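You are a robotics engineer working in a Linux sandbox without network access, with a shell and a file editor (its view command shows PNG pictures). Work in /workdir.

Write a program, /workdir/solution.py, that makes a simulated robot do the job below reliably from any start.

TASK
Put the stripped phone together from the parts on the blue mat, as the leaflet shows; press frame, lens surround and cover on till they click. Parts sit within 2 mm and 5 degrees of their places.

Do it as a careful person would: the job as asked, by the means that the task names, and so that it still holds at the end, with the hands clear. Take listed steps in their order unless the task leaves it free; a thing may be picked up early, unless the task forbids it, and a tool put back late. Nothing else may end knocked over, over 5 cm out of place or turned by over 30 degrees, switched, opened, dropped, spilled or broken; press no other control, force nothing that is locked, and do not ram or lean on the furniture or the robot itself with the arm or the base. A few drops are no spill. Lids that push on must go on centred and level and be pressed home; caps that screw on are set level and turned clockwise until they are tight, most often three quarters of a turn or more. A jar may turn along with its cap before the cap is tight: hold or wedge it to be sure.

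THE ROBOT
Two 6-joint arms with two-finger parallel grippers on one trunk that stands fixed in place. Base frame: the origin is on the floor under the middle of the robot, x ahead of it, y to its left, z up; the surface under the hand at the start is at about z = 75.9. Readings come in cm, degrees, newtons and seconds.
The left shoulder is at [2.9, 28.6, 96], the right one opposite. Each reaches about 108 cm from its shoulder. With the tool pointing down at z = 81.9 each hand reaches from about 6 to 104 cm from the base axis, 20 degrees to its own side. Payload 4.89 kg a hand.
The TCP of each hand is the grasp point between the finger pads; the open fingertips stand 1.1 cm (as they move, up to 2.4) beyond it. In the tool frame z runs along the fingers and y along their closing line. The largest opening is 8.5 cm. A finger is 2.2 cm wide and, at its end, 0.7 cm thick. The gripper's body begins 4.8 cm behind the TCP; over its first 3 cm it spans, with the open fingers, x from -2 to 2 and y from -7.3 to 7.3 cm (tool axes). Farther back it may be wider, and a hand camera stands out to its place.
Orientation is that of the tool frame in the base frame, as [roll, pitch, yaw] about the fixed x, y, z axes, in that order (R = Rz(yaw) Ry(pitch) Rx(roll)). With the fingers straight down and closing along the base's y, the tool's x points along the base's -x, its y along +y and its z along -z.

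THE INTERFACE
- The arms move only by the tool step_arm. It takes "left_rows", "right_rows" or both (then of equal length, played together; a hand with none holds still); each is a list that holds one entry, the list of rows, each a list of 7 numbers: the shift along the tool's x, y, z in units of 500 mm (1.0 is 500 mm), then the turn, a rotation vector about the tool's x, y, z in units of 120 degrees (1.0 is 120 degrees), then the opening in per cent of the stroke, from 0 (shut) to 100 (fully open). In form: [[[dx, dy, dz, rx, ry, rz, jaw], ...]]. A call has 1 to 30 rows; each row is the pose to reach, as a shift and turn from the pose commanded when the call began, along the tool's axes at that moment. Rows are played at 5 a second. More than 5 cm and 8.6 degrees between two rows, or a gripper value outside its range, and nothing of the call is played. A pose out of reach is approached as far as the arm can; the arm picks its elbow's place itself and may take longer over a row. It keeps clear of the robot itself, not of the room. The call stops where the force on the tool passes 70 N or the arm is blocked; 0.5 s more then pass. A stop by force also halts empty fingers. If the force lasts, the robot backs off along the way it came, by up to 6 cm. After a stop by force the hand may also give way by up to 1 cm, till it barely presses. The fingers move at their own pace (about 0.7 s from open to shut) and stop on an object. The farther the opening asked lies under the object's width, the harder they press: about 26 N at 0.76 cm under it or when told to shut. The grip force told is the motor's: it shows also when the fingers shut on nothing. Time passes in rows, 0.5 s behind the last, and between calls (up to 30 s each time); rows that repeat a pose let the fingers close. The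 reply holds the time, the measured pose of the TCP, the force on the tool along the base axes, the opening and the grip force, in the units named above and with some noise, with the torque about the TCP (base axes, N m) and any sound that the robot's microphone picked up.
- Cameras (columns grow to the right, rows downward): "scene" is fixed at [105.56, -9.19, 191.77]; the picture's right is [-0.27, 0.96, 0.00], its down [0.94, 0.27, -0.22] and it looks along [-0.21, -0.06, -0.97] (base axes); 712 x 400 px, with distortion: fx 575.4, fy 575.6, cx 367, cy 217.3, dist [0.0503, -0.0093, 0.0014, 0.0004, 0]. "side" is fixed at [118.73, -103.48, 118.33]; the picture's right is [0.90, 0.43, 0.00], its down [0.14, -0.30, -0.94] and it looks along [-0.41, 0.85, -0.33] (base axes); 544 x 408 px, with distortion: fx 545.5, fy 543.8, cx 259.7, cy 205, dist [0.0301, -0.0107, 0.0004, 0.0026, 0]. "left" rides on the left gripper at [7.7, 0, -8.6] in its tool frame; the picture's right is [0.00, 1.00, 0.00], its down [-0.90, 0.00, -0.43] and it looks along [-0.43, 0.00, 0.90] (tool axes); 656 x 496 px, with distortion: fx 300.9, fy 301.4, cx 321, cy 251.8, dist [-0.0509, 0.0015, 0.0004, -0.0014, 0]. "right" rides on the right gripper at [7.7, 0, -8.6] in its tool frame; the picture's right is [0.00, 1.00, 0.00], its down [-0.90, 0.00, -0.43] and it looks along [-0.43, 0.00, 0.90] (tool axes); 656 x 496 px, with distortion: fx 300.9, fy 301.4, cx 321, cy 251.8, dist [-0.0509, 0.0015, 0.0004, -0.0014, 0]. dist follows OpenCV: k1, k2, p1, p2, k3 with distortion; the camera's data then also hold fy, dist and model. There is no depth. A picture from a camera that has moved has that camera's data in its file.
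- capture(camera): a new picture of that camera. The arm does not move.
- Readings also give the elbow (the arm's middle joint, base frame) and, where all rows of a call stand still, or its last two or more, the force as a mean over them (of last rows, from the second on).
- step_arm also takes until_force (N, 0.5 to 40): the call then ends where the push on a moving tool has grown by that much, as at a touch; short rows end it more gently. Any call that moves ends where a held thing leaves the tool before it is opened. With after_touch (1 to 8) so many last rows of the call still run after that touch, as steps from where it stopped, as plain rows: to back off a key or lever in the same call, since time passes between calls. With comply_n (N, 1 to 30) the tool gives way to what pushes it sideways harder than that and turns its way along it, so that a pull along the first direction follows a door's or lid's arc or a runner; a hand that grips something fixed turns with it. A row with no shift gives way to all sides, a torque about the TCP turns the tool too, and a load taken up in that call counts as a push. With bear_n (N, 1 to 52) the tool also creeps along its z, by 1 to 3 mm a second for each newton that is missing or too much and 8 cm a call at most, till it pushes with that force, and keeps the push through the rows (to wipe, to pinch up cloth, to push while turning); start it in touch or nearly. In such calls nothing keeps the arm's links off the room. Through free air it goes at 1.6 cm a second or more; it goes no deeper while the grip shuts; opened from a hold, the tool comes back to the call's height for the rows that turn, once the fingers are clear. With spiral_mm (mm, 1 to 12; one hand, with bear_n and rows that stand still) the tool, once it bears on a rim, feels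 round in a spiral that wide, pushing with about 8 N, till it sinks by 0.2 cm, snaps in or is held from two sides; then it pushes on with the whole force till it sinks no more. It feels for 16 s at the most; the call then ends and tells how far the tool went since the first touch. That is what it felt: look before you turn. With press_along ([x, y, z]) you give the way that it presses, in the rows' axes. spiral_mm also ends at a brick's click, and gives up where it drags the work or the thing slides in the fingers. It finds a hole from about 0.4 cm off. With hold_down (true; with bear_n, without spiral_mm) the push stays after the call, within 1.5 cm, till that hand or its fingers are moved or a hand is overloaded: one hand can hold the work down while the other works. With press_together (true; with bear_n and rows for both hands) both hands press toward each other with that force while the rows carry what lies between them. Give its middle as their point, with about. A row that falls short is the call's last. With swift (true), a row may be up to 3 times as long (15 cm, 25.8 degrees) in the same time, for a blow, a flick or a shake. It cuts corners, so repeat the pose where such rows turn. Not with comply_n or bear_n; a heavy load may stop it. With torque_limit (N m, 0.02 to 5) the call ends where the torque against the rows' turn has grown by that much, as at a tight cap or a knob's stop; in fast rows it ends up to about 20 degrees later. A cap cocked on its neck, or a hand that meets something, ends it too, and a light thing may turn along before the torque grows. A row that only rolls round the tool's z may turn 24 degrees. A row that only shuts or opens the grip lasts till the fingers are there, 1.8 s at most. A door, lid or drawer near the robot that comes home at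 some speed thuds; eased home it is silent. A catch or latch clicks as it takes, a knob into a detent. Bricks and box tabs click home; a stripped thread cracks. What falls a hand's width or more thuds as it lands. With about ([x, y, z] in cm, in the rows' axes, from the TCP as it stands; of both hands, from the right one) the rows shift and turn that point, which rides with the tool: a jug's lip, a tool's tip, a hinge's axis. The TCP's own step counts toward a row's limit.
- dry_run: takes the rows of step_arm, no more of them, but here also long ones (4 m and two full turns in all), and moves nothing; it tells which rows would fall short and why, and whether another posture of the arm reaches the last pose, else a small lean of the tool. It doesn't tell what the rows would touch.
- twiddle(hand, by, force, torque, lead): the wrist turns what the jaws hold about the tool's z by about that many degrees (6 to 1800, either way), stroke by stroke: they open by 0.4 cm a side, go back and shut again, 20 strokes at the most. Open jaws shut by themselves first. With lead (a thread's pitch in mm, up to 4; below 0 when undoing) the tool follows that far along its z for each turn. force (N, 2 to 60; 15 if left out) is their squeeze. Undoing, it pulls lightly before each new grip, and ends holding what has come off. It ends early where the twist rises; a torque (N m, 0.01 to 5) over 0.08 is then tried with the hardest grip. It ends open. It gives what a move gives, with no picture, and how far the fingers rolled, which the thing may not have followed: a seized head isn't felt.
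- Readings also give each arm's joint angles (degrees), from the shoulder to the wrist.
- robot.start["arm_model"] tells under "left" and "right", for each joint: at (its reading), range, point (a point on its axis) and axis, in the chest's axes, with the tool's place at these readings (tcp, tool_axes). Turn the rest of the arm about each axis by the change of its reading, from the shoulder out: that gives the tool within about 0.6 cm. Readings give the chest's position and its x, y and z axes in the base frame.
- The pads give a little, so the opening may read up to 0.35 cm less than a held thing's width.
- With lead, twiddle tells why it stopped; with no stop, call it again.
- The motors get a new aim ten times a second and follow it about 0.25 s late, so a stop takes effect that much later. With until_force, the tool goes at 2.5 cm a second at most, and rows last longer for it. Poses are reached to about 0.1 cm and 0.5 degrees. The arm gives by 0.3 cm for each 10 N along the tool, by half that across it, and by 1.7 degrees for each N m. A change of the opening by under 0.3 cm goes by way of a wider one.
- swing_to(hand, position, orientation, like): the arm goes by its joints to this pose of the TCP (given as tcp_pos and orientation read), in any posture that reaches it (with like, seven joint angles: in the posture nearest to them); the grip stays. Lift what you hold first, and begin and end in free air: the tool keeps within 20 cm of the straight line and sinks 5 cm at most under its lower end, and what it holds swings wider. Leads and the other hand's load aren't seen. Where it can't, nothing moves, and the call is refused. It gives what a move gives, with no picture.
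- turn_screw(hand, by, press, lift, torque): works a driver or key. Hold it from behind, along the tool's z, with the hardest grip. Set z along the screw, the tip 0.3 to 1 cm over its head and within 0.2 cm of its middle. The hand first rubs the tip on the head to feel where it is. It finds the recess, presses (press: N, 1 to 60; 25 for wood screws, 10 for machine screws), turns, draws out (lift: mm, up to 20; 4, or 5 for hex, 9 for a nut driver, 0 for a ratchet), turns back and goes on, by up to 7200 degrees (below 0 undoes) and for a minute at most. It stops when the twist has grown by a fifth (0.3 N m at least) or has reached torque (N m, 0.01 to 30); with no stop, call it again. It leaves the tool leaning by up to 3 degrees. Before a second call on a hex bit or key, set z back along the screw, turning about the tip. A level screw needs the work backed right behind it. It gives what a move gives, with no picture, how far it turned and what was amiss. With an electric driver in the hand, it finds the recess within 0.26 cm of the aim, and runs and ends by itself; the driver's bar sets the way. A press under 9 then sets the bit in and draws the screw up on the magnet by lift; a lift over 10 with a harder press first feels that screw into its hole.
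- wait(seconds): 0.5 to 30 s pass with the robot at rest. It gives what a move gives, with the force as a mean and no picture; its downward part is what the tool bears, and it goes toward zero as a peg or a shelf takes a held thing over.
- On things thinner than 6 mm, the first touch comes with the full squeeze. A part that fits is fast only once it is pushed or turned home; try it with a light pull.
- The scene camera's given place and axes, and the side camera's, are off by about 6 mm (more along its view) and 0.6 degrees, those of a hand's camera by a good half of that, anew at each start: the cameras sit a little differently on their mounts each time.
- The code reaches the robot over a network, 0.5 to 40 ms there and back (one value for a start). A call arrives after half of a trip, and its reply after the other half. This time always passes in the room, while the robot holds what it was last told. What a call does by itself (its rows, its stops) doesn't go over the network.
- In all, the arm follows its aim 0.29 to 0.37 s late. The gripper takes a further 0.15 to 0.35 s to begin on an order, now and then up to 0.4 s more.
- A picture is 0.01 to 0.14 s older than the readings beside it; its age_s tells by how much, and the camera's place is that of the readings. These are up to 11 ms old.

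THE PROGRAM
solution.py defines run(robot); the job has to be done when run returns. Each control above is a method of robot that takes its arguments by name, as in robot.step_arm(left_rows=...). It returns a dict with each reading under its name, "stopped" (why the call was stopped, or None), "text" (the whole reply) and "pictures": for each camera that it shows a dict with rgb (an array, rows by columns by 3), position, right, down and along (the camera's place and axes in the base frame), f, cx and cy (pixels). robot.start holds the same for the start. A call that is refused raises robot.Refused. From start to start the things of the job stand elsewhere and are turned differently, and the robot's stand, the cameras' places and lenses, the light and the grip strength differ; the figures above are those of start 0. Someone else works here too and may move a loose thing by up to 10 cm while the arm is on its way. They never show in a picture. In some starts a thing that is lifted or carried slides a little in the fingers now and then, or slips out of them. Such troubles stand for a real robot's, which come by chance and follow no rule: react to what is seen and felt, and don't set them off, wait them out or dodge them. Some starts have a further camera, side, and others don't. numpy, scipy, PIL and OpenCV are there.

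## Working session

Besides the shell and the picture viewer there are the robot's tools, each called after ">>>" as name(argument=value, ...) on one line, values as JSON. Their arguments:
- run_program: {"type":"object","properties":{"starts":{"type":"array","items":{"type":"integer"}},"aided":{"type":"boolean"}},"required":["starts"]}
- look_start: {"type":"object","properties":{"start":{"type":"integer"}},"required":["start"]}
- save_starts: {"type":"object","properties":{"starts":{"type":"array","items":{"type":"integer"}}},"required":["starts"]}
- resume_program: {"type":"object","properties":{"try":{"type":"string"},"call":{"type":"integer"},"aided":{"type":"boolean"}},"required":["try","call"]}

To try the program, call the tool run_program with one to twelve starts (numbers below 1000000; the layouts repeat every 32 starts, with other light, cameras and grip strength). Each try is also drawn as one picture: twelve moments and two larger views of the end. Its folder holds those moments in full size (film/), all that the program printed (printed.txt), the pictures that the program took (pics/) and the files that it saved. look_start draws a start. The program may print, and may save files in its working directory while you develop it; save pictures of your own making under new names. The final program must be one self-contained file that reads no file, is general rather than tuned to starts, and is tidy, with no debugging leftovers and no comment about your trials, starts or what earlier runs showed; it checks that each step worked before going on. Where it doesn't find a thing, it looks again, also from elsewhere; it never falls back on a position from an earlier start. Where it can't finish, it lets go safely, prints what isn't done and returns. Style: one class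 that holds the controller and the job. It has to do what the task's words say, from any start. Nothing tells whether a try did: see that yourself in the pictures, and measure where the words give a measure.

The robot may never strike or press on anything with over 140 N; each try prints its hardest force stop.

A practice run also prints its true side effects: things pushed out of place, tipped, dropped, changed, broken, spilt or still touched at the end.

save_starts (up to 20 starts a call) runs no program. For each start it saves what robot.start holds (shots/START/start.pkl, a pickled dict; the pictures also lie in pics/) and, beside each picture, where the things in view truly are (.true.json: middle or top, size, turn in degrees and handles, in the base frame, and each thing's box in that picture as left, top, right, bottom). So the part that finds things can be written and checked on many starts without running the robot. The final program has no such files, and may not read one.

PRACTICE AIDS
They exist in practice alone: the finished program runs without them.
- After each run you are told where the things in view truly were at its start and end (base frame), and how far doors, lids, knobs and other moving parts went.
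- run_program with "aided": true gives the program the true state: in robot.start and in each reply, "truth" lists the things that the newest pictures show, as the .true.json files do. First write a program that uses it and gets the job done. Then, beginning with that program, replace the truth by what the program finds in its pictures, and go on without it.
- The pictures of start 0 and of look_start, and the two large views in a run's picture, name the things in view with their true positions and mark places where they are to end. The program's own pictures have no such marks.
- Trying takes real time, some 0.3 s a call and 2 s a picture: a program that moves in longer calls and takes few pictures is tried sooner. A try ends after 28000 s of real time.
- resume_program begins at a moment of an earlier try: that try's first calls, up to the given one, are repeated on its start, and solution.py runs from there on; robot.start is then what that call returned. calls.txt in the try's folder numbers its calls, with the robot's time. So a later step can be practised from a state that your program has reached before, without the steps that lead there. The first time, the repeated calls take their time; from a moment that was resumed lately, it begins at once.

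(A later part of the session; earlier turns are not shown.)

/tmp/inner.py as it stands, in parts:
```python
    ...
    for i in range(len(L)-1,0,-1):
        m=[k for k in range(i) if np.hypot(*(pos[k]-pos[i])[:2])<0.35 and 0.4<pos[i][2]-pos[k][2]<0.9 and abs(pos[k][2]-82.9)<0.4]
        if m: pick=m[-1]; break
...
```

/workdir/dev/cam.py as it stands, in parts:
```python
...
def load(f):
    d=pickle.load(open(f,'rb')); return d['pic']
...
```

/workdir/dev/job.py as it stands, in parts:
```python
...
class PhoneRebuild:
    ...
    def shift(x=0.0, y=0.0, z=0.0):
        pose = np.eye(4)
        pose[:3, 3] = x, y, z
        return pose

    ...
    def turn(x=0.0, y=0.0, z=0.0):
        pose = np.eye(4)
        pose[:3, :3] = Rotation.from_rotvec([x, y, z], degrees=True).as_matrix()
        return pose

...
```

>>> run_program(starts=[103,104,105,106,107,108,109,110,111,112,113,114])

```text
start 103: the program ran to its end; ended at 766 s after 457 calls; force stops 0; side effects: none; picture: runs/035_start103/film.png
truly, at the start (base frame, cm): logic board middle [80.6, 1.0, 77.5], turned -90.0 degrees; large camera middle [81.3, -6.8, 77.5], turned -90.0 degrees; small camera middle [81.3, -11.8, 77.5], turned -90.0 degrees; socket board middle [75.3, -6.8, 77.5], turned -90.0 degrees; phone loudspeaker middle [75.3, -12.3, 77.5], turned -90.0 degrees; vibration motor middle [68.3, -12.3, 77.5], turned -90.0 degrees; phone battery middle [70.3, 1.5, 77.5], turned -90.0 degrees; inner frame middle [72.8, 26.8, 77.6], turned -90.0 degrees; lens surround middle [68.3, -6.8, 77.5], turned -90.0 degrees; teal phone cover middle [74.6, 38.3, 77.4], turned -90.0 degrees; phone rebuild leaflet middle [64.7, -41.5, 89.2], turned -105.0 degrees; phone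 chassis middle [72.8, 14.0, 78.2], turned -90.0 degrees; blue repair mat middle [72.8, 14.0, 77.1], turned -90.0 degrees; electric glue remover middle [88.3, -22.2, 77.2], turned -38.0 degrees
truly, at the end (base frame, cm): logic board middle [78.5, 14.0, 78.3], turned -90.0 degrees; large camera middle [79.4, 16.0, 78.4], turned -90.0 degrees; small camera middle [77.6, 16.0, 78.4], turned -90.0 degrees; socket board middle [66.2, 13.5, 78.3], turned -90.0 degrees; phone loudspeaker middle [66.2, 16.3, 78.3], turned -90.0 degrees; vibration motor middle [66.8, 11.2, 78.3], turned -90.0 degrees; phone battery middle [72.0, 14.0, 78.3], turned -90.0 degrees; inner frame middle [72.8, 13.9, 78.4], turned -90.0 degrees; lens surround middle [78.5, 15.9, 78.8], turned -90.0 degrees; teal phone cover middle [72.8, 13.9, 78.8], turned -90.0 degrees; phone chassis middle [72.8, 13.9, 78.2], turned -90.0 degrees; phone rebuild leaflet middle [64.7, -41.5, 89.2], turned -105.0 degrees; blue repair mat middle [72.8, 14.0, 77.1], turned -90.0 degrees; screw tray middle [92.5, 30.0, 76.6], turned -86.0 degrees; solder reel middle [97.2, 20.0, 77.1], turned -90.0 degrees; jar lid middle [92.0, 47.5, 82.1], turned -90.0 degrees
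truly, parts that move: glue remover switch slides from 0 (shut) to 6 (open) mm: 0 at the start, 0 to 0 on the way, 0 at the end; screwdriver swivel turns from 0 (shut) to 360 (open) degrees: 0 at the start, 0 to 0 on the way, 0 at the end; glue remover rod turns from 0 (shut) to 360 (open) degrees: 0 at the start, 0 to 0 on the way, 0 at the end
The logic board slipped out of the fingers; looking for it.
The logic board slipped out of the fingers; looking for it.
The phone is put together.

start 104: the program ran to its end; ended at 759 s after 448 calls; force stops 0; side effects: none; picture: runs/035_start104/film.png
truly, at the start (base frame, cm): logic board middle [85.6, -4.0, 77.5], turned -90.0 degrees; large camera middle [86.3, -11.8, 77.5], turned -90.0 degrees; small camera middle [86.3, -16.8, 77.5], turned -90.0 degrees; socket board middle [80.3, -11.8, 77.5], turned -90.0 degrees; phone loudspeaker middle [80.3, -17.3, 77.5], turned -90.0 degrees; vibration motor middle [73.3, -17.3, 77.5], turned -90.0 degrees; phone battery middle [75.3, -3.5, 77.5], turned -90.0 degrees; inner frame middle [77.8, 21.8, 77.6], turned -90.0 degrees; lens surround middle [73.3, -11.8, 77.5], turned -90.0 degrees; teal phone cover middle [79.6, 33.3, 77.4], turned -90.0 degrees; phone chassis middle [77.8, 9.0, 78.2], turned -90.0 degrees; blue repair mat middle [77.8, 9.0, 77.1], turned -90.0 degrees; phone rebuild leaflet middle [70.9, -49.8, 89.2], turned -102.0 degrees
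truly, at the end (base frame, cm): logic board middle [83.6, 8.9, 78.3], turned -90.0 degrees; large camera middle [84.4, 10.9, 78.4], turned -91.0 degrees; small camera middle [82.7, 10.9, 78.4], turned -90.0 degrees; socket board middle [71.2, 8.5, 78.3], turned -90.0 degrees; phone loudspeaker middle [71.2, 11.3, 78.3], turned -90.0 degrees; vibration motor middle [71.7, 6.2, 78.3], turned -90.0 degrees; phone battery middle [77.0, 8.9, 78.3], turned -90.0 degrees; inner frame middle [77.8, 8.9, 78.4], turned -90.0 degrees; lens surround middle [83.5, 10.9, 78.8], turned -90.0 degrees; teal phone cover middle [77.8, 8.9, 78.8], turned -90.0 degrees; phone chassis middle [77.8, 8.9, 78.2], turned -90.0 degrees; blue repair mat middle [77.8, 9.0, 77.1], turned -90.0 degrees; phone rebuild leaflet middle [70.9, -49.8, 89.2], turned -102.0 degrees; screw tray middle [97.5, 25.0, 76.6], turned -86.0 degrees; solder reel middle [102.2, 15.0, 77.1], turned -90.0 degrees; jar lid middle [97.0, 42.5, 82.1], turned -90.0 degrees
truly, parts that move: glue remover switch slides from 0 (shut) to 6 (open) mm: 0 at the start, 0 to 0 on the way, 0 at the end; screwdriver swivel turns from 0 (shut) to 360 (open) degrees: 0 at the start, 0 to 0 on the way, 0 at the end; glue remover rod turns from 0 (shut) to 360 (open) degrees: 0 at the start, 0 to 0 on the way, 0 at the end
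The phone is put together.

start 105: the program ran to its end; ended at 766 s after 462 calls; force stops 0; side effects: none; picture: runs/035_start105/film.png
truly, at the start (base frame, cm): logic board middle [90.6, 6.0, 77.5], turned -90.0 degrees; large camera middle [91.3, -1.8, 77.5], turned -90.0 degrees; small camera middle [91.3, -6.8, 77.5], turned -90.0 degrees; socket board middle [85.3, -1.8, 77.5], turned -90.0 degrees; phone loudspeaker middle [85.3, -7.3, 77.5], turned -90.0 degrees; vibration motor middle [78.3, -7.3, 77.5], turned -90.0 degrees; phone battery middle [80.3, 6.5, 77.5], turned -90.0 degrees; inner frame middle [82.8, 31.8, 77.6], turned -90.0 degrees; lens surround middle [78.3, -1.8, 77.5], turned -90.0 degrees; teal phone cover middle [84.6, 43.3, 77.4], turned -90.0 degrees; phone rebuild leaflet middle [76.4, -35.7, 89.2], turned -104.0 degrees; phone chassis middle [82.8, 19.0, 78.2], turned -90.0 degrees
truly, at the end (base frame, cm): logic board middle [88.5, 19.0, 78.3], turned -90.0 degrees; large camera middle [89.4, 21.0, 78.4], turned -90.0 degrees; socket board middle [76.2, 18.5, 78.3], turned -90.0 degrees; phone loudspeaker middle [76.2, 21.3, 78.3], turned -89.0 degrees; vibration motor middle [76.7, 16.3, 78.3], turned -91.0 degrees; phone battery middle [82.0, 19.0, 78.3], turned -90.0 degrees; inner frame middle [82.8, 19.0, 78.4], turned -90.0 degrees; lens surround middle [88.5, 21.0, 78.8], turned -90.0 degrees; teal phone cover middle [82.8, 19.0, 78.8], turned -90.0 degrees; phone chassis middle [82.8, 19.0, 78.2], turned -90.0 degrees; blue repair mat middle [82.8, 19.0, 77.1], turned -90.0 degrees; phone rebuild leaflet middle [76.4, -35.7, 89.2], turned -104.0 degrees; screw tray middle [102.5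, 35.0, 76.6], turned -86.0 degrees; solder reel middle [107.2, 25.0, 77.1], turned -90.0 degrees; jar lid middle [102.0, 52.5, 82.1], turned -90.0 degrees
truly, parts that move: glue remover switch slides from 0 (shut) to 6 (open) mm: 0 at the start, 0 to 0 on the way, 0 at the end; screwdriver swivel turns from 0 (shut) to 360 (open) degrees: 0 at the start, 0 to 0 on the way, 0 at the end; glue remover rod turns from 0 (shut) to 360 (open) degrees: 0 at the start, 0 to 0 on the way, 0 at the end
The phone is put together.

start 106: the program ran to its end; ended at 981 s after 567 calls; force stops 0; side effects: none; picture: runs/035_start106/film.png
truly, at the start (base frame, cm): logic board middle [90.6, -4.0, 77.5], turned -90.0 degrees; large camera middle [91.3, -11.8, 77.5], turned -90.0 degrees; small camera middle [91.3, -16.8, 77.5], turned -90.0 degrees; socket board middle [85.3, -11.8, 77.5], turned -90.0 degrees; phone loudspeaker middle [85.3, -17.3, 77.5], turned -90.0 degrees; vibration motor middle [78.3, -17.3, 77.5], turned -90.0 degrees; phone battery middle [80.3, -3.5, 77.5], turned -90.0 degrees; inner frame middle [82.8, 21.8, 77.6], turned -90.0 degrees; lens surround middle [78.3, -11.8, 77.5], turned -90.0 degrees; teal phone cover middle [84.6, 33.3, 77.4], turned -90.0 degrees; phone chassis middle [82.8, 9.0, 78.2], turned -90.0 degrees; blue repair mat middle [82.8, 9.0, 77.1], turned -90.0 degrees; phone rebuild leaflet middle [75.1, -49.1, 89.2], turned -103.0 degrees
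truly, at the end (base frame, cm): logic board middle [88.6, 8.9, 78.3], turned -90.0 degrees; large camera middle [89.5, 10.8, 78.4], turned -90.0 degrees; small camera middle [87.7, 10.8, 78.4], turned -91.0 degrees; socket board middle [76.3, 8.6, 78.3], turned -91.0 degrees; phone loudspeaker middle [76.2, 11.3, 78.3], turned -90.0 degrees; vibration motor middle [76.8, 6.2, 78.3], turned -90.0 degrees; phone battery middle [82.0, 8.9, 78.3], turned -90.0 degrees; inner frame middle [82.8, 8.9, 78.4], turned -90.0 degrees; lens surround middle [88.6, 10.9, 78.8], turned -90.0 degrees; teal phone cover middle [82.8, 8.9, 78.8], turned -90.0 degrees; phone chassis middle [82.8, 8.9, 78.2], turned -90.0 degrees; blue repair mat middle [82.8, 9.0, 77.1], turned -90.0 degrees; screw tray middle [102.5, 25.0, 76.6], turned -86.0 degrees; phone rebuild leaflet middle [75.1, -49.1, 89.2], turned -103.0 degrees; solder reel middle [107.2, 15.0, 77.1], turned -90.0 degrees; jar lid middle [102.0, 42.5, 82.1], turned -90.0 degrees
truly, parts that move: glue remover switch slides from 0 (shut) to 6 (open) mm: 0 at the start, 0 to 0 on the way, 0 at the end; screwdriver swivel turns from 0 (shut) to 360 (open) degrees: 0 at the start, 0 to 0 on the way, 0 at the end; glue remover rod turns from 0 (shut) to 360 (open) degrees: 0 at the start, 0 to 0 on the way, 0 at the end
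The logic board slipped out of the fingers; looking for it.
The phone is put together.

start 107: the program ran to its end; ended at 858 s after 512 calls; force stops 0; side effects: none; picture: runs/035_start107/film.png
truly, at the start (base frame, cm): logic board middle [85.6, -4.0, 77.5], turned -90.0 degrees; large camera middle [86.3, -11.8, 77.5], turned -90.0 degrees; small camera middle [86.3, -16.8, 77.5], turned -90.0 degrees; socket board middle [80.3, -11.8, 77.5], turned -90.0 degrees; phone loudspeaker middle [80.3, -17.3, 77.5], turned -90.0 degrees; vibration motor middle [73.3, -17.3, 77.5], turned -90.0 degrees; phone battery middle [75.3, -3.5, 77.5], turned -90.0 degrees; inner frame middle [77.8, 21.8, 77.6], turned -90.0 degrees; lens surround middle [73.3, -11.8, 77.5], turned -90.0 degrees; teal phone cover middle [79.6, 33.3, 77.4], turned -90.0 degrees; phone rebuild leaflet middle [69.8, -51.0, 89.2], turned -105.0 degrees; phone chassis middle [77.8, 9.0, 78.2], turned -90.0 degrees; blue repair mat middle [77.8, 9.0, 77.1], turned -90.0 degrees; glue remover switch middle [92.8, -26.7, 78.7], slid to 0.0 (shut 0.0, open 0.6)
truly, at the end (base frame, cm): logic board middle [83.6, 9.0, 78.3], turned -89.0 degrees; large camera middle [84.4, 11.0, 78.4], turned -89.0 degrees; small camera middle [82.7, 11.0, 78.4], turned -90.0 degrees; socket board middle [71.2, 8.5, 78.3], turned -90.0 degrees; phone loudspeaker middle [71.2, 11.2, 78.3], turned -90.0 degrees; vibration motor middle [71.8, 6.2, 78.3], turned -90.0 degrees; phone battery middle [77.0, 8.9, 78.3], turned -90.0 degrees; inner frame middle [77.8, 9.0, 78.4], turned -90.0 degrees; lens surround middle [83.6, 11.0, 78.8], turned -90.0 degrees; teal phone cover middle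 [77.8, 9.0, 78.8], turned -90.0 degrees; phone chassis middle [77.8, 9.0, 78.2], turned -90.0 degrees; blue repair mat middle [77.8, 9.0, 77.1], turned -90.0 degrees; phone rebuild leaflet middle [69.8, -51.0, 89.2], turned -105.0 degrees; screw tray middle [97.5, 25.0, 76.6], turned -86.0 degrees; solder reel middle [102.2, 15.0, 77.1], turned -90.0 degrees; glue remover switch middle [92.8, -26.7, 78.7], slid to 0.0 (shut 0.0, open 0.6)
truly, parts that move: glue remover switch slides from 0 (shut) to 6 (open) mm: 0 at the start, 0 to 0 on the way, 0 at the end; screwdriver swivel turns from 0 (shut) to 360 (open) degrees: 0 at the start, 0 to 0 on the way, 0 at the end; glue remover rod turns from 0 (shut) to 360 (open) degrees: 0 at the start, 0 to 0 on the way, 0 at the end
The phone is put together.

start 108: the program ran to its end; ended at 657 s after 395 calls; force stops 0; side effects: none; picture: runs/035_start108/film.png
truly, at the start (base frame, cm): logic board middle [85.6, 11.0, 77.5], turned -90.0 degrees; large camera middle [86.3, 3.2, 77.5], turned -90.0 degrees; small camera middle [86.3, -1.8, 77.5], turned -90.0 degrees; socket board middle [80.3, 3.2, 77.5], turned -90.0 degrees; phone loudspeaker middle [80.3, -2.3, 77.5], turned -90.0 degrees; vibration motor middle [73.3, -2.3, 77.5], turned -90.0 degrees; phone battery middle [75.3, 11.5, 77.5], turned -90.0 degrees; inner frame middle [77.8, 36.8, 77.6], turned -90.0 degrees; lens surround middle [73.3, 3.2, 77.5], turned -90.0 degrees; teal phone cover middle [79.6, 48.3, 77.4], turned -90.0 degrees; phone rebuild leaflet middle [71.5, -32.0, 89.2], turned -104.0 degrees; phone chassis middle [77.8, 24.0, 78.2], turned -90.0 degrees; blue repair mat middle [77.8, 24.0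, 77.1], turned -90.0 degrees; electric glue remover middle [93.3, -12.2, 77.2], turned -38.0 degrees; opened phone middle [96.1, -25.2, 76.6], turned -9.0 degrees; charging port middle [94.9, -32.7, 76.7], slid to -0.0 (shut 0.0, open 0.0)
truly, at the end (base frame, cm): logic board middle [83.5, 24.0, 78.3], turned -90.0 degrees; large camera middle [84.4, 25.9, 78.4], turned -90.0 degrees; small camera middle [82.6, 26.0, 78.4], turned -90.0 degrees; socket board middle [71.3, 23.6, 78.3], turned -90.0 degrees; phone loudspeaker middle [71.2, 26.3, 78.3], turned -90.0 degrees; vibration motor middle [71.7, 21.3, 78.3], turned -90.0 degrees; phone battery middle [77.0, 24.0, 78.3], turned -90.0 degrees; inner frame middle [77.8, 24.0, 78.4], turned -90.0 degrees; lens surround middle [83.5, 26.0, 78.8], turned -90.0 degrees; teal phone cover middle [77.8, 24.0, 78.8], turned -90.0 degrees; phone rebuild leaflet middle [71.5, -32.0, 89.2], turned -104.0 degrees; phone chassis middle [77.8, 24.0, 78.2], turned -90.0 degrees; blue repair mat middle [77.8, 24.0, 77.1], turned -90.0 degrees; electric glue remover middle [93.3, -12.2, 77.2], turned -38.0 degrees; screw tray middle [97.5, 40.0, 76.6], turned -86.0 degrees; opened phone middle [96.1, -25.2, 76.6], turned -9.0 degrees
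truly, parts that move: charging port slides from 0 (shut) to 0 (open) mm: -0 at the start, -0 to -0 on the way, -0 at the end; glue remover switch slides from 0 (shut) to 6 (open) mm: 0 at the start, 0 to 0 on the way, 0 at the end; screwdriver swivel turns from 0 (shut) to 360 (open) degrees: 0 at the start, 0 to 0 on the way, 0 at the end; glue remover rod turns from 0 (shut) to 360 (open) degrees: 0 at the start, 0 to 0 on the way, 0 at the end
The phone is put together.

start 109: the program ran to its end; ended at 634 s after 379 calls; force stops 0; side effects: none; picture: runs/035_start109/film.png
truly, at the start (base frame, cm): logic board middle [85.6, 11.0, 77.5], turned -90.0 degrees; large camera middle [86.3, 3.2, 77.5], turned -90.0 degrees; small camera middle [86.3, -1.8, 77.5], turned -90.0 degrees; socket board middle [80.3, 3.2, 77.5], turned -90.0 degrees; phone loudspeaker middle [80.3, -2.3, 77.5], turned -90.0 degrees; vibration motor middle [73.3, -2.3, 77.5], turned -90.0 degrees; phone battery middle [75.3, 11.5, 77.5], turned -90.0 degrees; inner frame middle [77.8, 36.8, 77.6], turned -90.0 degrees; lens surround middle [73.3, 3.2, 77.5], turned -90.0 degrees; teal phone cover middle [79.6, 48.3, 77.4], turned -90.0 degrees; phone rebuild leaflet middle [69.9, -31.1, 89.2], turned -106.0 degrees; phone chassis middle [77.8, 24.0, 78.2], turned -90.0 degrees; blue repair mat middle [77.8, 24.0, 77.1], turned -90.0 degrees
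truly, at the end (base frame, cm): logic board middle [83.5, 24.0, 78.3], turned -90.0 degrees; large camera middle [84.3, 25.9, 78.4], turned -92.0 degrees; small camera middle [82.6, 26.0, 78.4], turned -90.0 degrees; socket board middle [71.2, 23.5, 78.3], turned -90.0 degrees; phone loudspeaker middle [71.2, 26.3, 78.3], turned -90.0 degrees; vibration motor middle [71.7, 21.2, 78.3], turned -90.0 degrees; phone battery middle [76.9, 23.9, 78.3], turned -90.0 degrees; inner frame middle [77.8, 24.0, 78.4], turned -90.0 degrees; lens surround middle [83.5, 26.0, 78.8], turned -91.0 degrees; teal phone cover middle [77.8, 24.0, 78.8], turned -90.0 degrees; phone chassis middle [77.8, 24.0, 78.2], turned -90.0 degrees; blue repair mat middle [77.8, 24.0, 77.1], turned -90.0 degrees; phone rebuild leaflet middle [69.9, -31.1, 89.2], turned -106.0 degrees; screw tray middle [97.5, 40.0, 76.6], turned -86.0 degrees; solder reel middle [102.2, 30.0, 77.1], turned -90.0 degrees; jar lid middle [97.0, 57.5, 82.1], turned -90.0 degrees
truly, parts that move: glue remover switch slides from 0 (shut) to 6 (open) mm: 0 at the start, 0 to 0 on the way, 0 at the end; screwdriver swivel turns from 0 (shut) to 360 (open) degrees: 0 at the start, 0 to 0 on the way, 0 at the end; glue remover rod turns from 0 (shut) to 360 (open) degrees: 0 at the start, 0 to 0 on the way, 0 at the end
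The phone is put together.

start 110: the program ran to its end; ended at 876 s after 511 calls; force stops 0; side effects: none; picture: runs/035_start110/film.png
truly, at the start (base frame, cm): logic board middle [90.6, 1.0, 77.5], turned -90.0 degrees; large camera middle [91.3, -6.8, 77.5], turned -90.0 degrees; small camera middle [91.3, -11.8, 77.5], turned -90.0 degrees; socket board middle [85.3, -6.8, 77.5], turned -90.0 degrees; phone loudspeaker middle [85.3, -12.3, 77.5], turned -90.0 degrees; vibration motor middle [78.3, -12.3, 77.5], turned -90.0 degrees; phone battery middle [80.3, 1.5, 77.5], turned -90.0 degrees; inner frame middle [82.8, 26.8, 77.6], turned -90.0 degrees; lens surround middle [78.3, -6.8, 77.5], turned -90.0 degrees; teal phone cover middle [84.6, 38.3, 77.4], turned -90.0 degrees; phone rebuild leaflet middle [75.6, -45.4, 89.2], turned -103.0 degrees; phone chassis middle [82.8, 14.0, 78.2], turned -90.0 degrees; blue repair mat middle [82.8, 14.0, 77.1], turned -90.0 degrees; electric glue remover middle [98.3, -22.2, 77.2], turned -38.0 degrees; charging plug middle [99.6, -44.9, 76.7], turned -9.0 degrees; opened phone middle [101.1, -35.2, 76.6], turned -9.0 degrees
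truly, at the end (base frame, cm): logic board middle [88.6, 14.0, 78.3], turned -90.0 degrees; large camera middle [89.4, 16.0, 78.4], turned -90.0 degrees; socket board middle [76.2, 13.6, 78.3], turned -90.0 degrees; phone loudspeaker middle [76.2, 16.3, 78.3], turned -89.0 degrees; vibration motor middle [76.8, 11.2, 78.3], turned -89.0 degrees; phone battery middle [81.9, 13.9, 78.3], turned -90.0 degrees; inner frame middle [82.8, 13.9, 78.4], turned -90.0 degrees; lens surround middle [88.6, 15.9, 78.8], turned -90.0 degrees; teal phone cover middle [82.8, 13.9, 78.8], turned -90.0 degrees; phone rebuild leaflet middle [75.6, -45.4, 89.2], turned -103.0 degrees; phone chassis middle [82.8, 13.9, 78.2], turned -90.0 degrees; blue repair mat middle [82.8, 14.0, 77.1], turned -90.0 degrees; screw tray middle [102.5, 30.0, 76.6], turned -86.0 degrees; solder reel middle [107.2, 20.0, 77.1], turned -90.0 degrees; electric glue remover middle [98.3, -22.2, 77.2], turned -38.0 degrees; charging plug middle [99.6, -44.9, 76.7], turned -9.0 degrees
truly, parts that move: glue remover switch slides from 0 (shut) to 6 (open) mm: 0 at the start, 0 to 0 on the way, 0 at the end; screwdriver swivel turns from 0 (shut) to 360 (open) degrees: 0 at the start, 0 to 0 on the way, 0 at the end; glue remover rod turns from 0 (shut) to 360 (open) degrees: 0 at the start, 0 to 0 on the way, 0 at the end
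The phone is put together.

start 111: the program ran to its end; ended at 860 s after 531 calls; force stops 0; side effects: none; picture: runs/035_start111/film.png
truly, at the start (base frame, cm): logic board middle [85.6, -4.0, 77.5], turned -90.0 degrees; large camera middle [86.3, -11.8, 77.5], turned -90.0 degrees; small camera middle [86.3, -16.8, 77.5], turned -90.0 degrees; socket board middle [80.3, -11.8, 77.5], turned -90.0 degrees; phone loudspeaker middle [80.3, -17.3, 77.5], turned -90.0 degrees; vibration motor middle [73.3, -17.3, 77.5], turned -90.0 degrees; phone battery middle [75.3, -3.5, 77.5], turned -90.0 degrees; inner frame middle [77.8, 21.8, 77.6], turned -90.0 degrees; lens surround middle [73.3, -11.8, 77.5], turned -90.0 degrees; teal phone cover middle [79.6, 33.3, 77.4], turned -90.0 degrees; phone rebuild leaflet middle [69.5, -46.7, 89.2], turned -106.0 degrees; phone chassis middle [77.8, 9.0, 78.2], turned -90.0 degrees; blue repair mat middle [77.8, 9.0, 77.1], turned -90.0 degrees; electric glue remover middle [93.3, -27.2, 77.2], turned -38.0 degrees
truly, at the end (base frame, cm): logic board middle [83.6, 9.0, 78.3], turned -90.0 degrees; large camera middle [84.4, 11.0, 78.4], turned -90.0 degrees; socket board middle [71.3, 8.5, 78.3], turned -89.0 degrees; phone loudspeaker middle [71.3, 11.2, 78.3], turned -90.0 degrees; vibration motor middle [71.8, 6.2, 78.3], turned -92.0 degrees; phone battery middle [77.0, 9.0, 78.3], turned -90.0 degrees; inner frame middle [77.9, 8.9, 78.4], turned -90.0 degrees; lens surround middle [83.6, 10.9, 78.8], turned -90.0 degrees; teal phone cover middle [77.9, 8.9, 78.8], turned -90.0 degrees; phone chassis middle [77.9, 8.9, 78.2], turned -90.0 degrees; blue repair mat middle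 [77.8, 9.0, 77.1], turned -90.0 degrees; phone rebuild leaflet middle [69.5, -46.7, 89.2], turned -106.0 degrees; screw tray middle [97.5, 25.0, 76.6], turned -86.0 degrees; solder reel middle [102.2, 15.0, 77.1], turned -90.0 degrees; electric glue remover middle [93.3, -27.2, 77.2], turned -38.0 degrees; jar lid middle [97.0, 42.5, 82.1], turned -90.0 degrees
truly, parts that move: glue remover switch slides from 0 (shut) to 6 (open) mm: 0 at the start, 0 to 0 on the way, 0 at the end; screwdriver swivel turns from 0 (shut) to 360 (open) degrees: 0 at the start, 0 to 0 on the way, 0 at the end; glue remover rod turns from 0 (shut) to 360 (open) degrees: 0 at the start, 0 to 0 on the way, 0 at the end
The phone is put together.

start 112: the program ran to its end; ended at 908 s after 557 calls; force stops 0; side effects: none; picture: runs/035_start112/film.png
truly, at the start (base frame, cm): logic board middle [90.6, 1.0, 77.5], turned -90.0 degrees; large camera middle [91.3, -6.8, 77.5], turned -90.0 degrees; small camera middle [91.3, -11.8, 77.5], turned -90.0 degrees; socket board middle [85.3, -6.8, 77.5], turned -90.0 degrees; phone loudspeaker middle [85.3, -12.3, 77.5], turned -90.0 degrees; vibration motor middle [78.3, -12.3, 77.5], turned -90.0 degrees; phone battery middle [80.3, 1.5, 77.5], turned -90.0 degrees; inner frame middle [82.8, 26.8, 77.6], turned -90.0 degrees; lens surround middle [78.3, -6.8, 77.5], turned -90.0 degrees; teal phone cover middle [84.6, 38.3, 77.4], turned -90.0 degrees; phone rebuild leaflet middle [75.1, -46.2, 89.2], turned -101.0 degrees; phone chassis middle [82.8, 14.0, 78.2], turned -90.0 degrees; blue repair mat middle [82.8, 14.0, 77.1], turned -90.0 degrees; electric glue remover middle [98.3, -22.2, 77.2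], turned -38.0 degrees
truly, at the end (base frame, cm): logic board middle [88.3, 14.0, 78.3], turned -90.0 degrees; large camera middle [89.2, 16.0, 78.4], turned -90.0 degrees; small camera middle [87.5, 16.0, 78.4], turned -90.0 degrees; socket board middle [76.0, 13.6, 78.3], turned -90.0 degrees; phone loudspeaker middle [76.0, 16.3, 78.3], turned -90.0 degrees; vibration motor middle [76.5, 11.2, 78.3], turned -90.0 degrees; phone battery middle [81.8, 13.9, 78.3], turned -90.0 degrees; inner frame middle [82.6, 14.0, 78.4], turned -90.0 degrees; lens surround middle [88.4, 16.0, 78.8], turned -90.0 degrees; teal phone cover middle [82.6, 14.0, 78.8], turned -90.0 degrees; phone chassis middle [82.6, 14.0, 78.2], turned -90.0 degrees; blue repair mat middle [82.6, 14.0, 77.1], turned -90.0 degrees; phone rebuild leaflet middle [75.1, -46.2, 89.2], turned -101.0 degrees; screw tray middle [102.5, 30.0, 76.6], turned -86.0 degrees; solder reel middle [107.2, 20.0, 77.1], turned -90.0 degrees; electric glue remover middle [98.3, -22.2, 77.2], turned -38.0 degrees
truly, parts that move: glue remover switch slides from 0 (shut) to 6 (open) mm: 0 at the start, 0 to 0 on the way, 0 at the end; screwdriver swivel turns from 0 (shut) to 360 (open) degrees: 0 at the start, 0 to 0 on the way, 0 at the end; glue remover rod turns from 0 (shut) to 360 (open) degrees: 0 at the start, 0 to 0 on the way, 0 at the end
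The phone is put together.

start 113: the program ran to its end; ended at 856 s after 487 calls; force stops 0; side effects: none; picture: runs/035_start113/film.png
truly, at the start (base frame, cm): logic board middle [90.6, 11.0, 77.5], turned -90.0 degrees; large camera middle [91.3, 3.2, 77.5], turned -90.0 degrees; small camera middle [91.3, -1.8, 77.5], turned -90.0 degrees; socket board middle [85.3, 3.2, 77.5], turned -90.0 degrees; phone loudspeaker middle [85.3, -2.3, 77.5], turned -90.0 degrees; vibration motor middle [78.3, -2.3, 77.5], turned -90.0 degrees; phone battery middle [80.3, 11.5, 77.5], turned -90.0 degrees; inner frame middle [82.8, 36.8, 77.6], turned -90.0 degrees; lens surround middle [78.3, 3.2, 77.5], turned -90.0 degrees; teal phone cover middle [84.6, 48.3, 77.4], turned -90.0 degrees; phone rebuild leaflet middle [76.3, -36.2, 89.2], turned -100.0 degrees; phone chassis middle [82.8, 24.0, 78.2], turned -90.0 degrees; blue repair mat middle [82.8, 24.0, 77.1], turned -90.0 degrees
truly, at the end (base frame, cm): logic board middle [88.5, 24.0, 78.3], turned -90.0 degrees; large camera middle [89.3, 26.0, 78.4], turned -90.0 degrees; socket board middle [76.2, 23.5, 78.3], turned -90.0 degrees; phone loudspeaker middle [76.2, 26.2, 78.3], turned -90.0 degrees; vibration motor middle [76.7, 21.2, 78.3], turned -89.0 degrees; phone battery middle [81.9, 23.9, 78.3], turned -90.0 degrees; inner frame middle [82.8, 24.0, 78.4], turned -90.0 degrees; lens surround middle [88.5, 25.9, 78.8], turned -89.0 degrees; teal phone cover middle [82.8, 24.0, 78.8], turned -90.0 degrees; phone chassis middle [82.8, 24.0, 78.2], turned -90.0 degrees; blue repair mat middle [82.8, 24.0, 77.1], turned -90.0 degrees; phone rebuild leaflet middle [76.3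, -36.2, 89.2], turned -100.0 degrees; screw tray middle [102.5, 40.0, 76.6], turned -86.0 degrees; solder reel middle [107.2, 30.0, 77.1], turned -90.0 degrees; jar lid middle [102.0, 57.5, 82.1], turned -90.0 degrees
truly, parts that move: glue remover switch slides from 0 (shut) to 6 (open) mm: 0 at the start, 0 to 0 on the way, 0 at the end; screwdriver swivel turns from 0 (shut) to 360 (open) degrees: 0 at the start, 0 to 0 on the way, 0 at the end; glue remover rod turns from 0 (shut) to 360 (open) degrees: 0 at the start, 0 to 0 on the way, 0 at the end
The logic board slipped out of the fingers; looking for it.
The vibration motor slipped out of the fingers; looking for it.
The phone is put together.

start 114: the program ran to its end; ended at 1271 s after 785 calls; force stops 0; side effects: none; picture: runs/035_start114/film.png
truly, at the start (base frame, cm): logic board middle [90.6, 11.0, 77.5], turned -90.0 degrees; large camera middle [91.3, 3.2, 77.5], turned -90.0 degrees; small camera middle [91.3, -1.8, 77.5], turned -90.0 degrees; socket board middle [85.3, 3.2, 77.5], turned -90.0 degrees; phone loudspeaker middle [85.3, -2.3, 77.5], turned -90.0 degrees; vibration motor middle [78.3, -2.3, 77.5], turned -90.0 degrees; phone battery middle [80.3, 11.5, 77.5], turned -90.0 degrees; inner frame middle [82.8, 36.8, 77.6], turned -90.0 degrees; lens surround middle [78.3, 3.2, 77.5], turned -90.0 degrees; teal phone cover middle [84.6, 48.3, 77.4], turned -90.0 degrees; phone rebuild leaflet middle [75.9, -31.8, 89.2], turned -101.0 degrees; phone chassis middle [82.8, 24.0, 78.2], turned -90.0 degrees; blue repair mat middle [82.8, 24.0, 77.1], turned -90.0 degrees
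truly, at the end (base frame, cm): logic board middle [88.6, 24.0, 78.3], turned -90.0 degrees; large camera middle [89.5, 26.0, 78.4], turned -90.0 degrees; small camera middle [87.7, 26.0, 78.4], turned -89.0 degrees; socket board middle [76.4, 23.5, 78.3], turned -90.0 degrees; phone loudspeaker middle [76.3, 26.3, 78.3], turned -90.0 degrees; vibration motor middle [76.8, 21.2, 78.3], turned -90.0 degrees; phone battery middle [82.0, 24.0, 78.3], turned -90.0 degrees; inner frame middle [82.9, 24.0, 78.4], turned -90.0 degrees; lens surround middle [88.6, 26.0, 78.8], turned -90.0 degrees; teal phone cover middle [82.9, 24.0, 78.8], turned -90.0 degrees; phone chassis middle [82.9, 24.0, 78.2], turned -90.0 degrees; phone rebuild leaflet middle [75.9, -31.8, 89.2], turned -101.0 degrees; blue repair mat middle [82.9, 24.0, 77.1], turned -90.0 degrees; screw tray middle [102.5, 40.0, 76.6], turned -86.0 degrees; solder reel middle [107.2, 30.0, 77.1], turned -90.0 degrees; jar lid middle [102.0, 57.5, 82.1], turned -90.0 degrees
truly, parts that move: glue remover switch slides from 0 (shut) to 6 (open) mm: 0 at the start, 0 to 0 on the way, 0 at the end; screwdriver swivel turns from 0 (shut) to 360 (open) degrees: 0 at the start, 0 to 0 on the way, 0 at the end; glue remover rod turns from 0 (shut) to 360 (open) degrees: 0 at the start, 0 to 0 on the way, 0 at the end
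The phone is put together.
```

```bash
cd /workdir; python3 /tmp/inner.py 035; ls runs/035_start114 runs/035_start114/pics | head -12; head -5 runs/035_start114/calls.txt | cut -c1-250; cat > /tmp/picpos.py <<'E'
import sys,glob,json,numpy as np
sys.path.insert(0,'/workdir/dev')
from job import *
P=PhoneRebuild
mount=P.shift(7.68,0,-8.58)@P.turn(y=-25.47)@P.turn(z=90)
d=sys.argv[1]; cx,cy=map(float,sys.argv[2:4])
caps=[l.split()[0] for l in open(f'/workdir/runs/{d}/calls.txt') if 'capture' in l and 'left' in l]
out=[]
for i,f in enumerate(sorted(glob.glob(f'/workdir/runs/{d}/pics/*_left.json'))):
    j=json.load(open(f)); c=P.shift(*j['position']); c[:3,:3]=np.column_stack([j[a] for a in('right','down','along')])
    t=c@np.linalg.inv(mount); p=t[:3,3]-(cx,cy,78.12)
    out.append(f"{f.split('/')[-1][:3]}({p[0]:.0f},{p[1]:.0f},{p[2]:.1f})")
print(' '.join(out))
E
python3 /tmp/picpos.py 035_start114 82.8 24
```

```text
runs/035_start114:
calls.txt
film
film.png
pics
printed.txt
solution.py

runs/035_start114/pics:
000_left.json
000_left.png
000_right.json
1 1.1 s step_arm
2 1.1 s capture
3 1.1 s capture
4 6.3 s step_arm
5 7.3 s step_arm
000(-32,-1,26.5) 003(-32,-1,26.5) 007(-0,-0,13.8) 009(1,2,7.2) 012(1,3,4.8) 014(5,-0,4.6) 017(-0,-3,4.6) 019(-1,0,4.2) 032(2,17,14.1) 034(2,0,14.2) 037(2,-17,14.2) 040(7,-0,4.9) 043(7,-15,8.2) 045(9,-14,4.9) 048(9,-13,5.0) 058(8,-13,1.9) 060(6,-0,3.0) 082(6,2,4.8) 085(7,-26,8.1) 087(6,-26,5.0) 089(6,-25,4.8) 099(8,-26,2.6) 112(6,2,4.8) 114(4,-11,8.1) 117(5,-10,4.8) 119(6,-9,4.7) 129(4,-9,1.7) 131(5,2,3.7) 147(8,2,4.8) 150(7,-22,8.2) 152(6,-22,4.9) 154(6,-21,4.7) 165(8,-21,2.5) 177(8,2,4.8) 179(4,-11,8.2) 181(5,-10,4.7) 183(6,-9,4.8) 194(4,-9,1.8) 197(7,2,3.5) 214(-5,-0,4.8) 216(2,-23,8.3) 219(4,-22,4.7) 221(4,-21,4.7) 232(2,-21,2.5) 234(-7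,-0,3.6) 250(-5,-3,4.9) 252(-5,-27,8.3) 254(-3,-26,4.7) 256(-3,-25,4.7) 265(-5,-26,2.7) 267(-6,-3,3.6) 286(-5,2,4.7) 289(2,-27,8.3) 291(4,-26,4.9) 293(4,-25,4.9) 301(3,-26,2.6) 304(-7,2,3.7) 324(0,0,4.9) 326(-2,-14,8.2) 328(-1,-14,4.7) 330(-1,-12,4.7) 340(-3,-12,2.1) 342(-1,-0,3.2) 358(1,0,4.7) 360(0,15,8.2) 362(1,14,4.8) 364(2,13,4.7) 374(-0,13,1.7) 377(-0,0,2.6) 399(7,2,5.3) 401(-5,-23,8.2) 403(-3,-22,4.7) 405(-2,-21,4.7) 416(-4,-21,2.6) 419(6,2,3.9) 443(1,0,5.4) 445(2,26,8.2) 447(3,26,4.8) 449(4,24,4.7) 459(2,24,1.5) 461(0,0,3.2) 561(2,0,5.4) 563(0,0,14.1) 565(0,-2,9.5) 567(1,-1,6.0) 570(2,-0,6.0) 666(1,-0,5.5) 668(-0,0,14.2) 670(0,-2,9.4) 672(2,-1,6.0) 674(2,0,6.0) 770(2,0,5.5) 772(-0,0,14.1) 774(0,-2,9.5) 776(1,-1,6.1) 778(2,-0,6.0) 788(0,-0,3.0) 790(0,-0,3.4)Traceback (most recent call last):
  File "/tmp/inner.py", line 18, in <module>
    im=cv2.imread(L[pick][0][:-5]+'.png')
                  ~^^^^^^
TypeError: list indices must be integers or slices, not NoneType
```

View /tmp/inner.png

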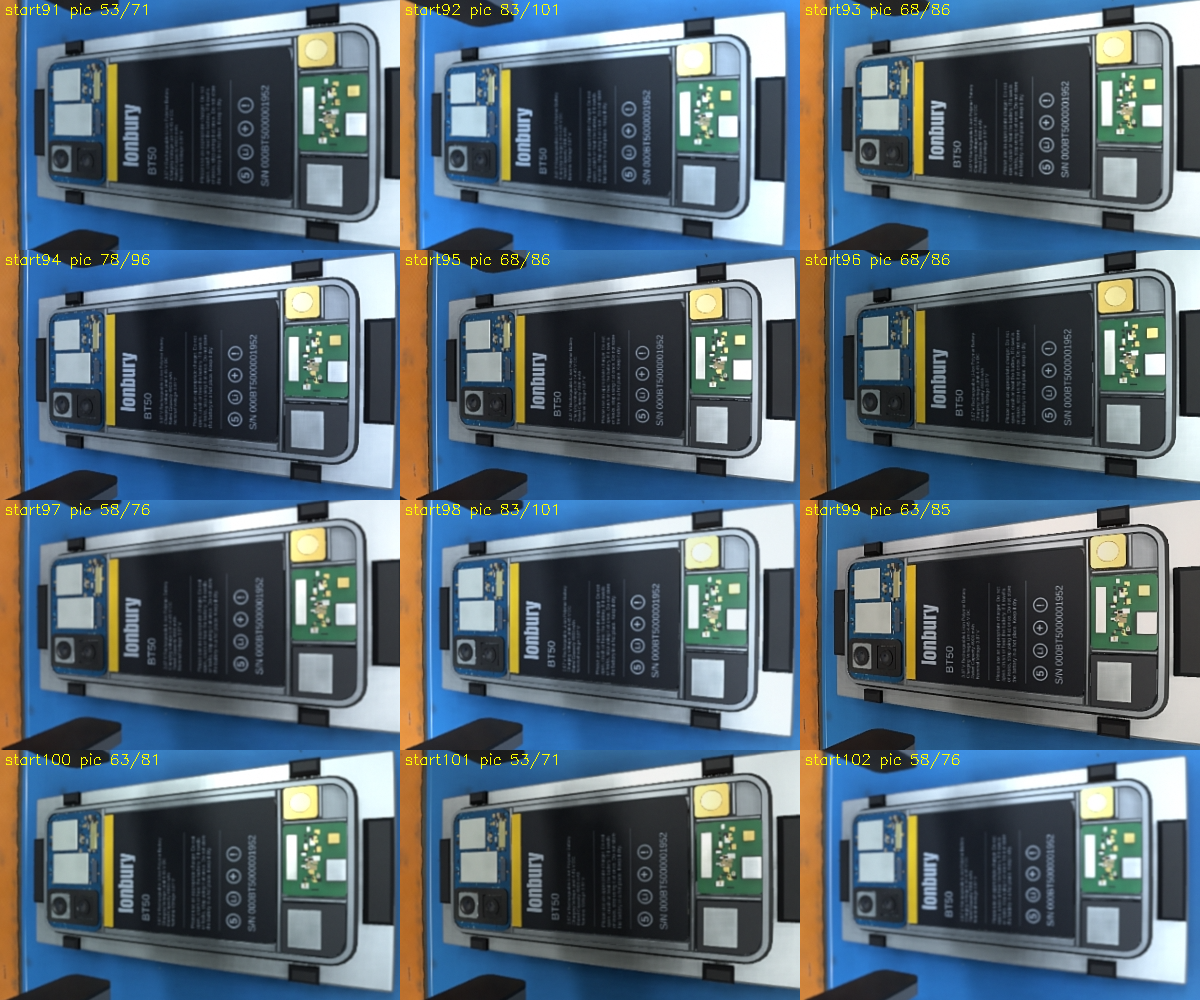

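```bash
cd /workdir; sed -i 's/<0.35 and 0.4<pos\[i\]\[2\]-pos\[k\]\[2\]<0.9/<0.5 and 0.3<pos[i][2]-pos[k][2]<0.95/' /tmp/inner.py; rm /tmp/inner.png; python3 /tmp/inner.py 035
python3 - <<'E'
import cv2,numpy as np
T=[]
for k in (443,461,561,570,666,770,788,790):
    im=cv2.imread(f'/workdir/runs/035_start114/pics/{k}_left.png')[0:470,130:520].copy(); cv2.putText(im,str(k),(4,16),0,0.6,(0,255,255),2); T.append(im)
cv2.imwrite('/tmp/c114.png',np.vstack([np.hstack(T[:4]),np.hstack(T[4:])]))
E
sed -n '455,480p;770,790p' runs/035_start114/calls.txt | tr '\n' ';'
```

```text
455 739.0 s step_arm;456 740.5 s step_arm;457 741.9 s step_arm;458 743.4 s step_arm;459 744.2 s step_arm;460 746.3 s step_arm;461 747.8 s step_arm;462 749.3 s step_arm;463 750.7 s step_arm;464 752.2 s step_arm;465 753.7 s step_arm;466 755.1 s step_arm;467 756.6 s step_arm;468 762.9 s step_arm;469 764.3 s step_arm;470 765.8 s step_arm;471 767.3 s step_arm;472 768.7 s step_arm;473 770.4 s step_arm;474 772.1 s step_arm;475 773.0 s step_arm;476 775.0 s step_arm;477 776.5 s step_arm;478 778.0 s step_arm;479 779.4 s step_arm;480 780.9 s step_arm;770 1247.0 s step_arm;771 1248.8 s step_arm;772 1250.3 s step_arm;773 1251.8 s step_arm;774 1253.2 s step_arm;775 1254.7 s step_arm;776 1256.1 s step_arm;777 1257.0 s step_arm;778 1259.1 s step_arm;779 1260.5 s step_arm;780 1262.0 s step_arm;781 1263.5 s step_arm;782 1264.9 s step_arm;783 1266.4 s step_arm;784 1267.3 s step_arm;785 1271.4 s step_arm;
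```

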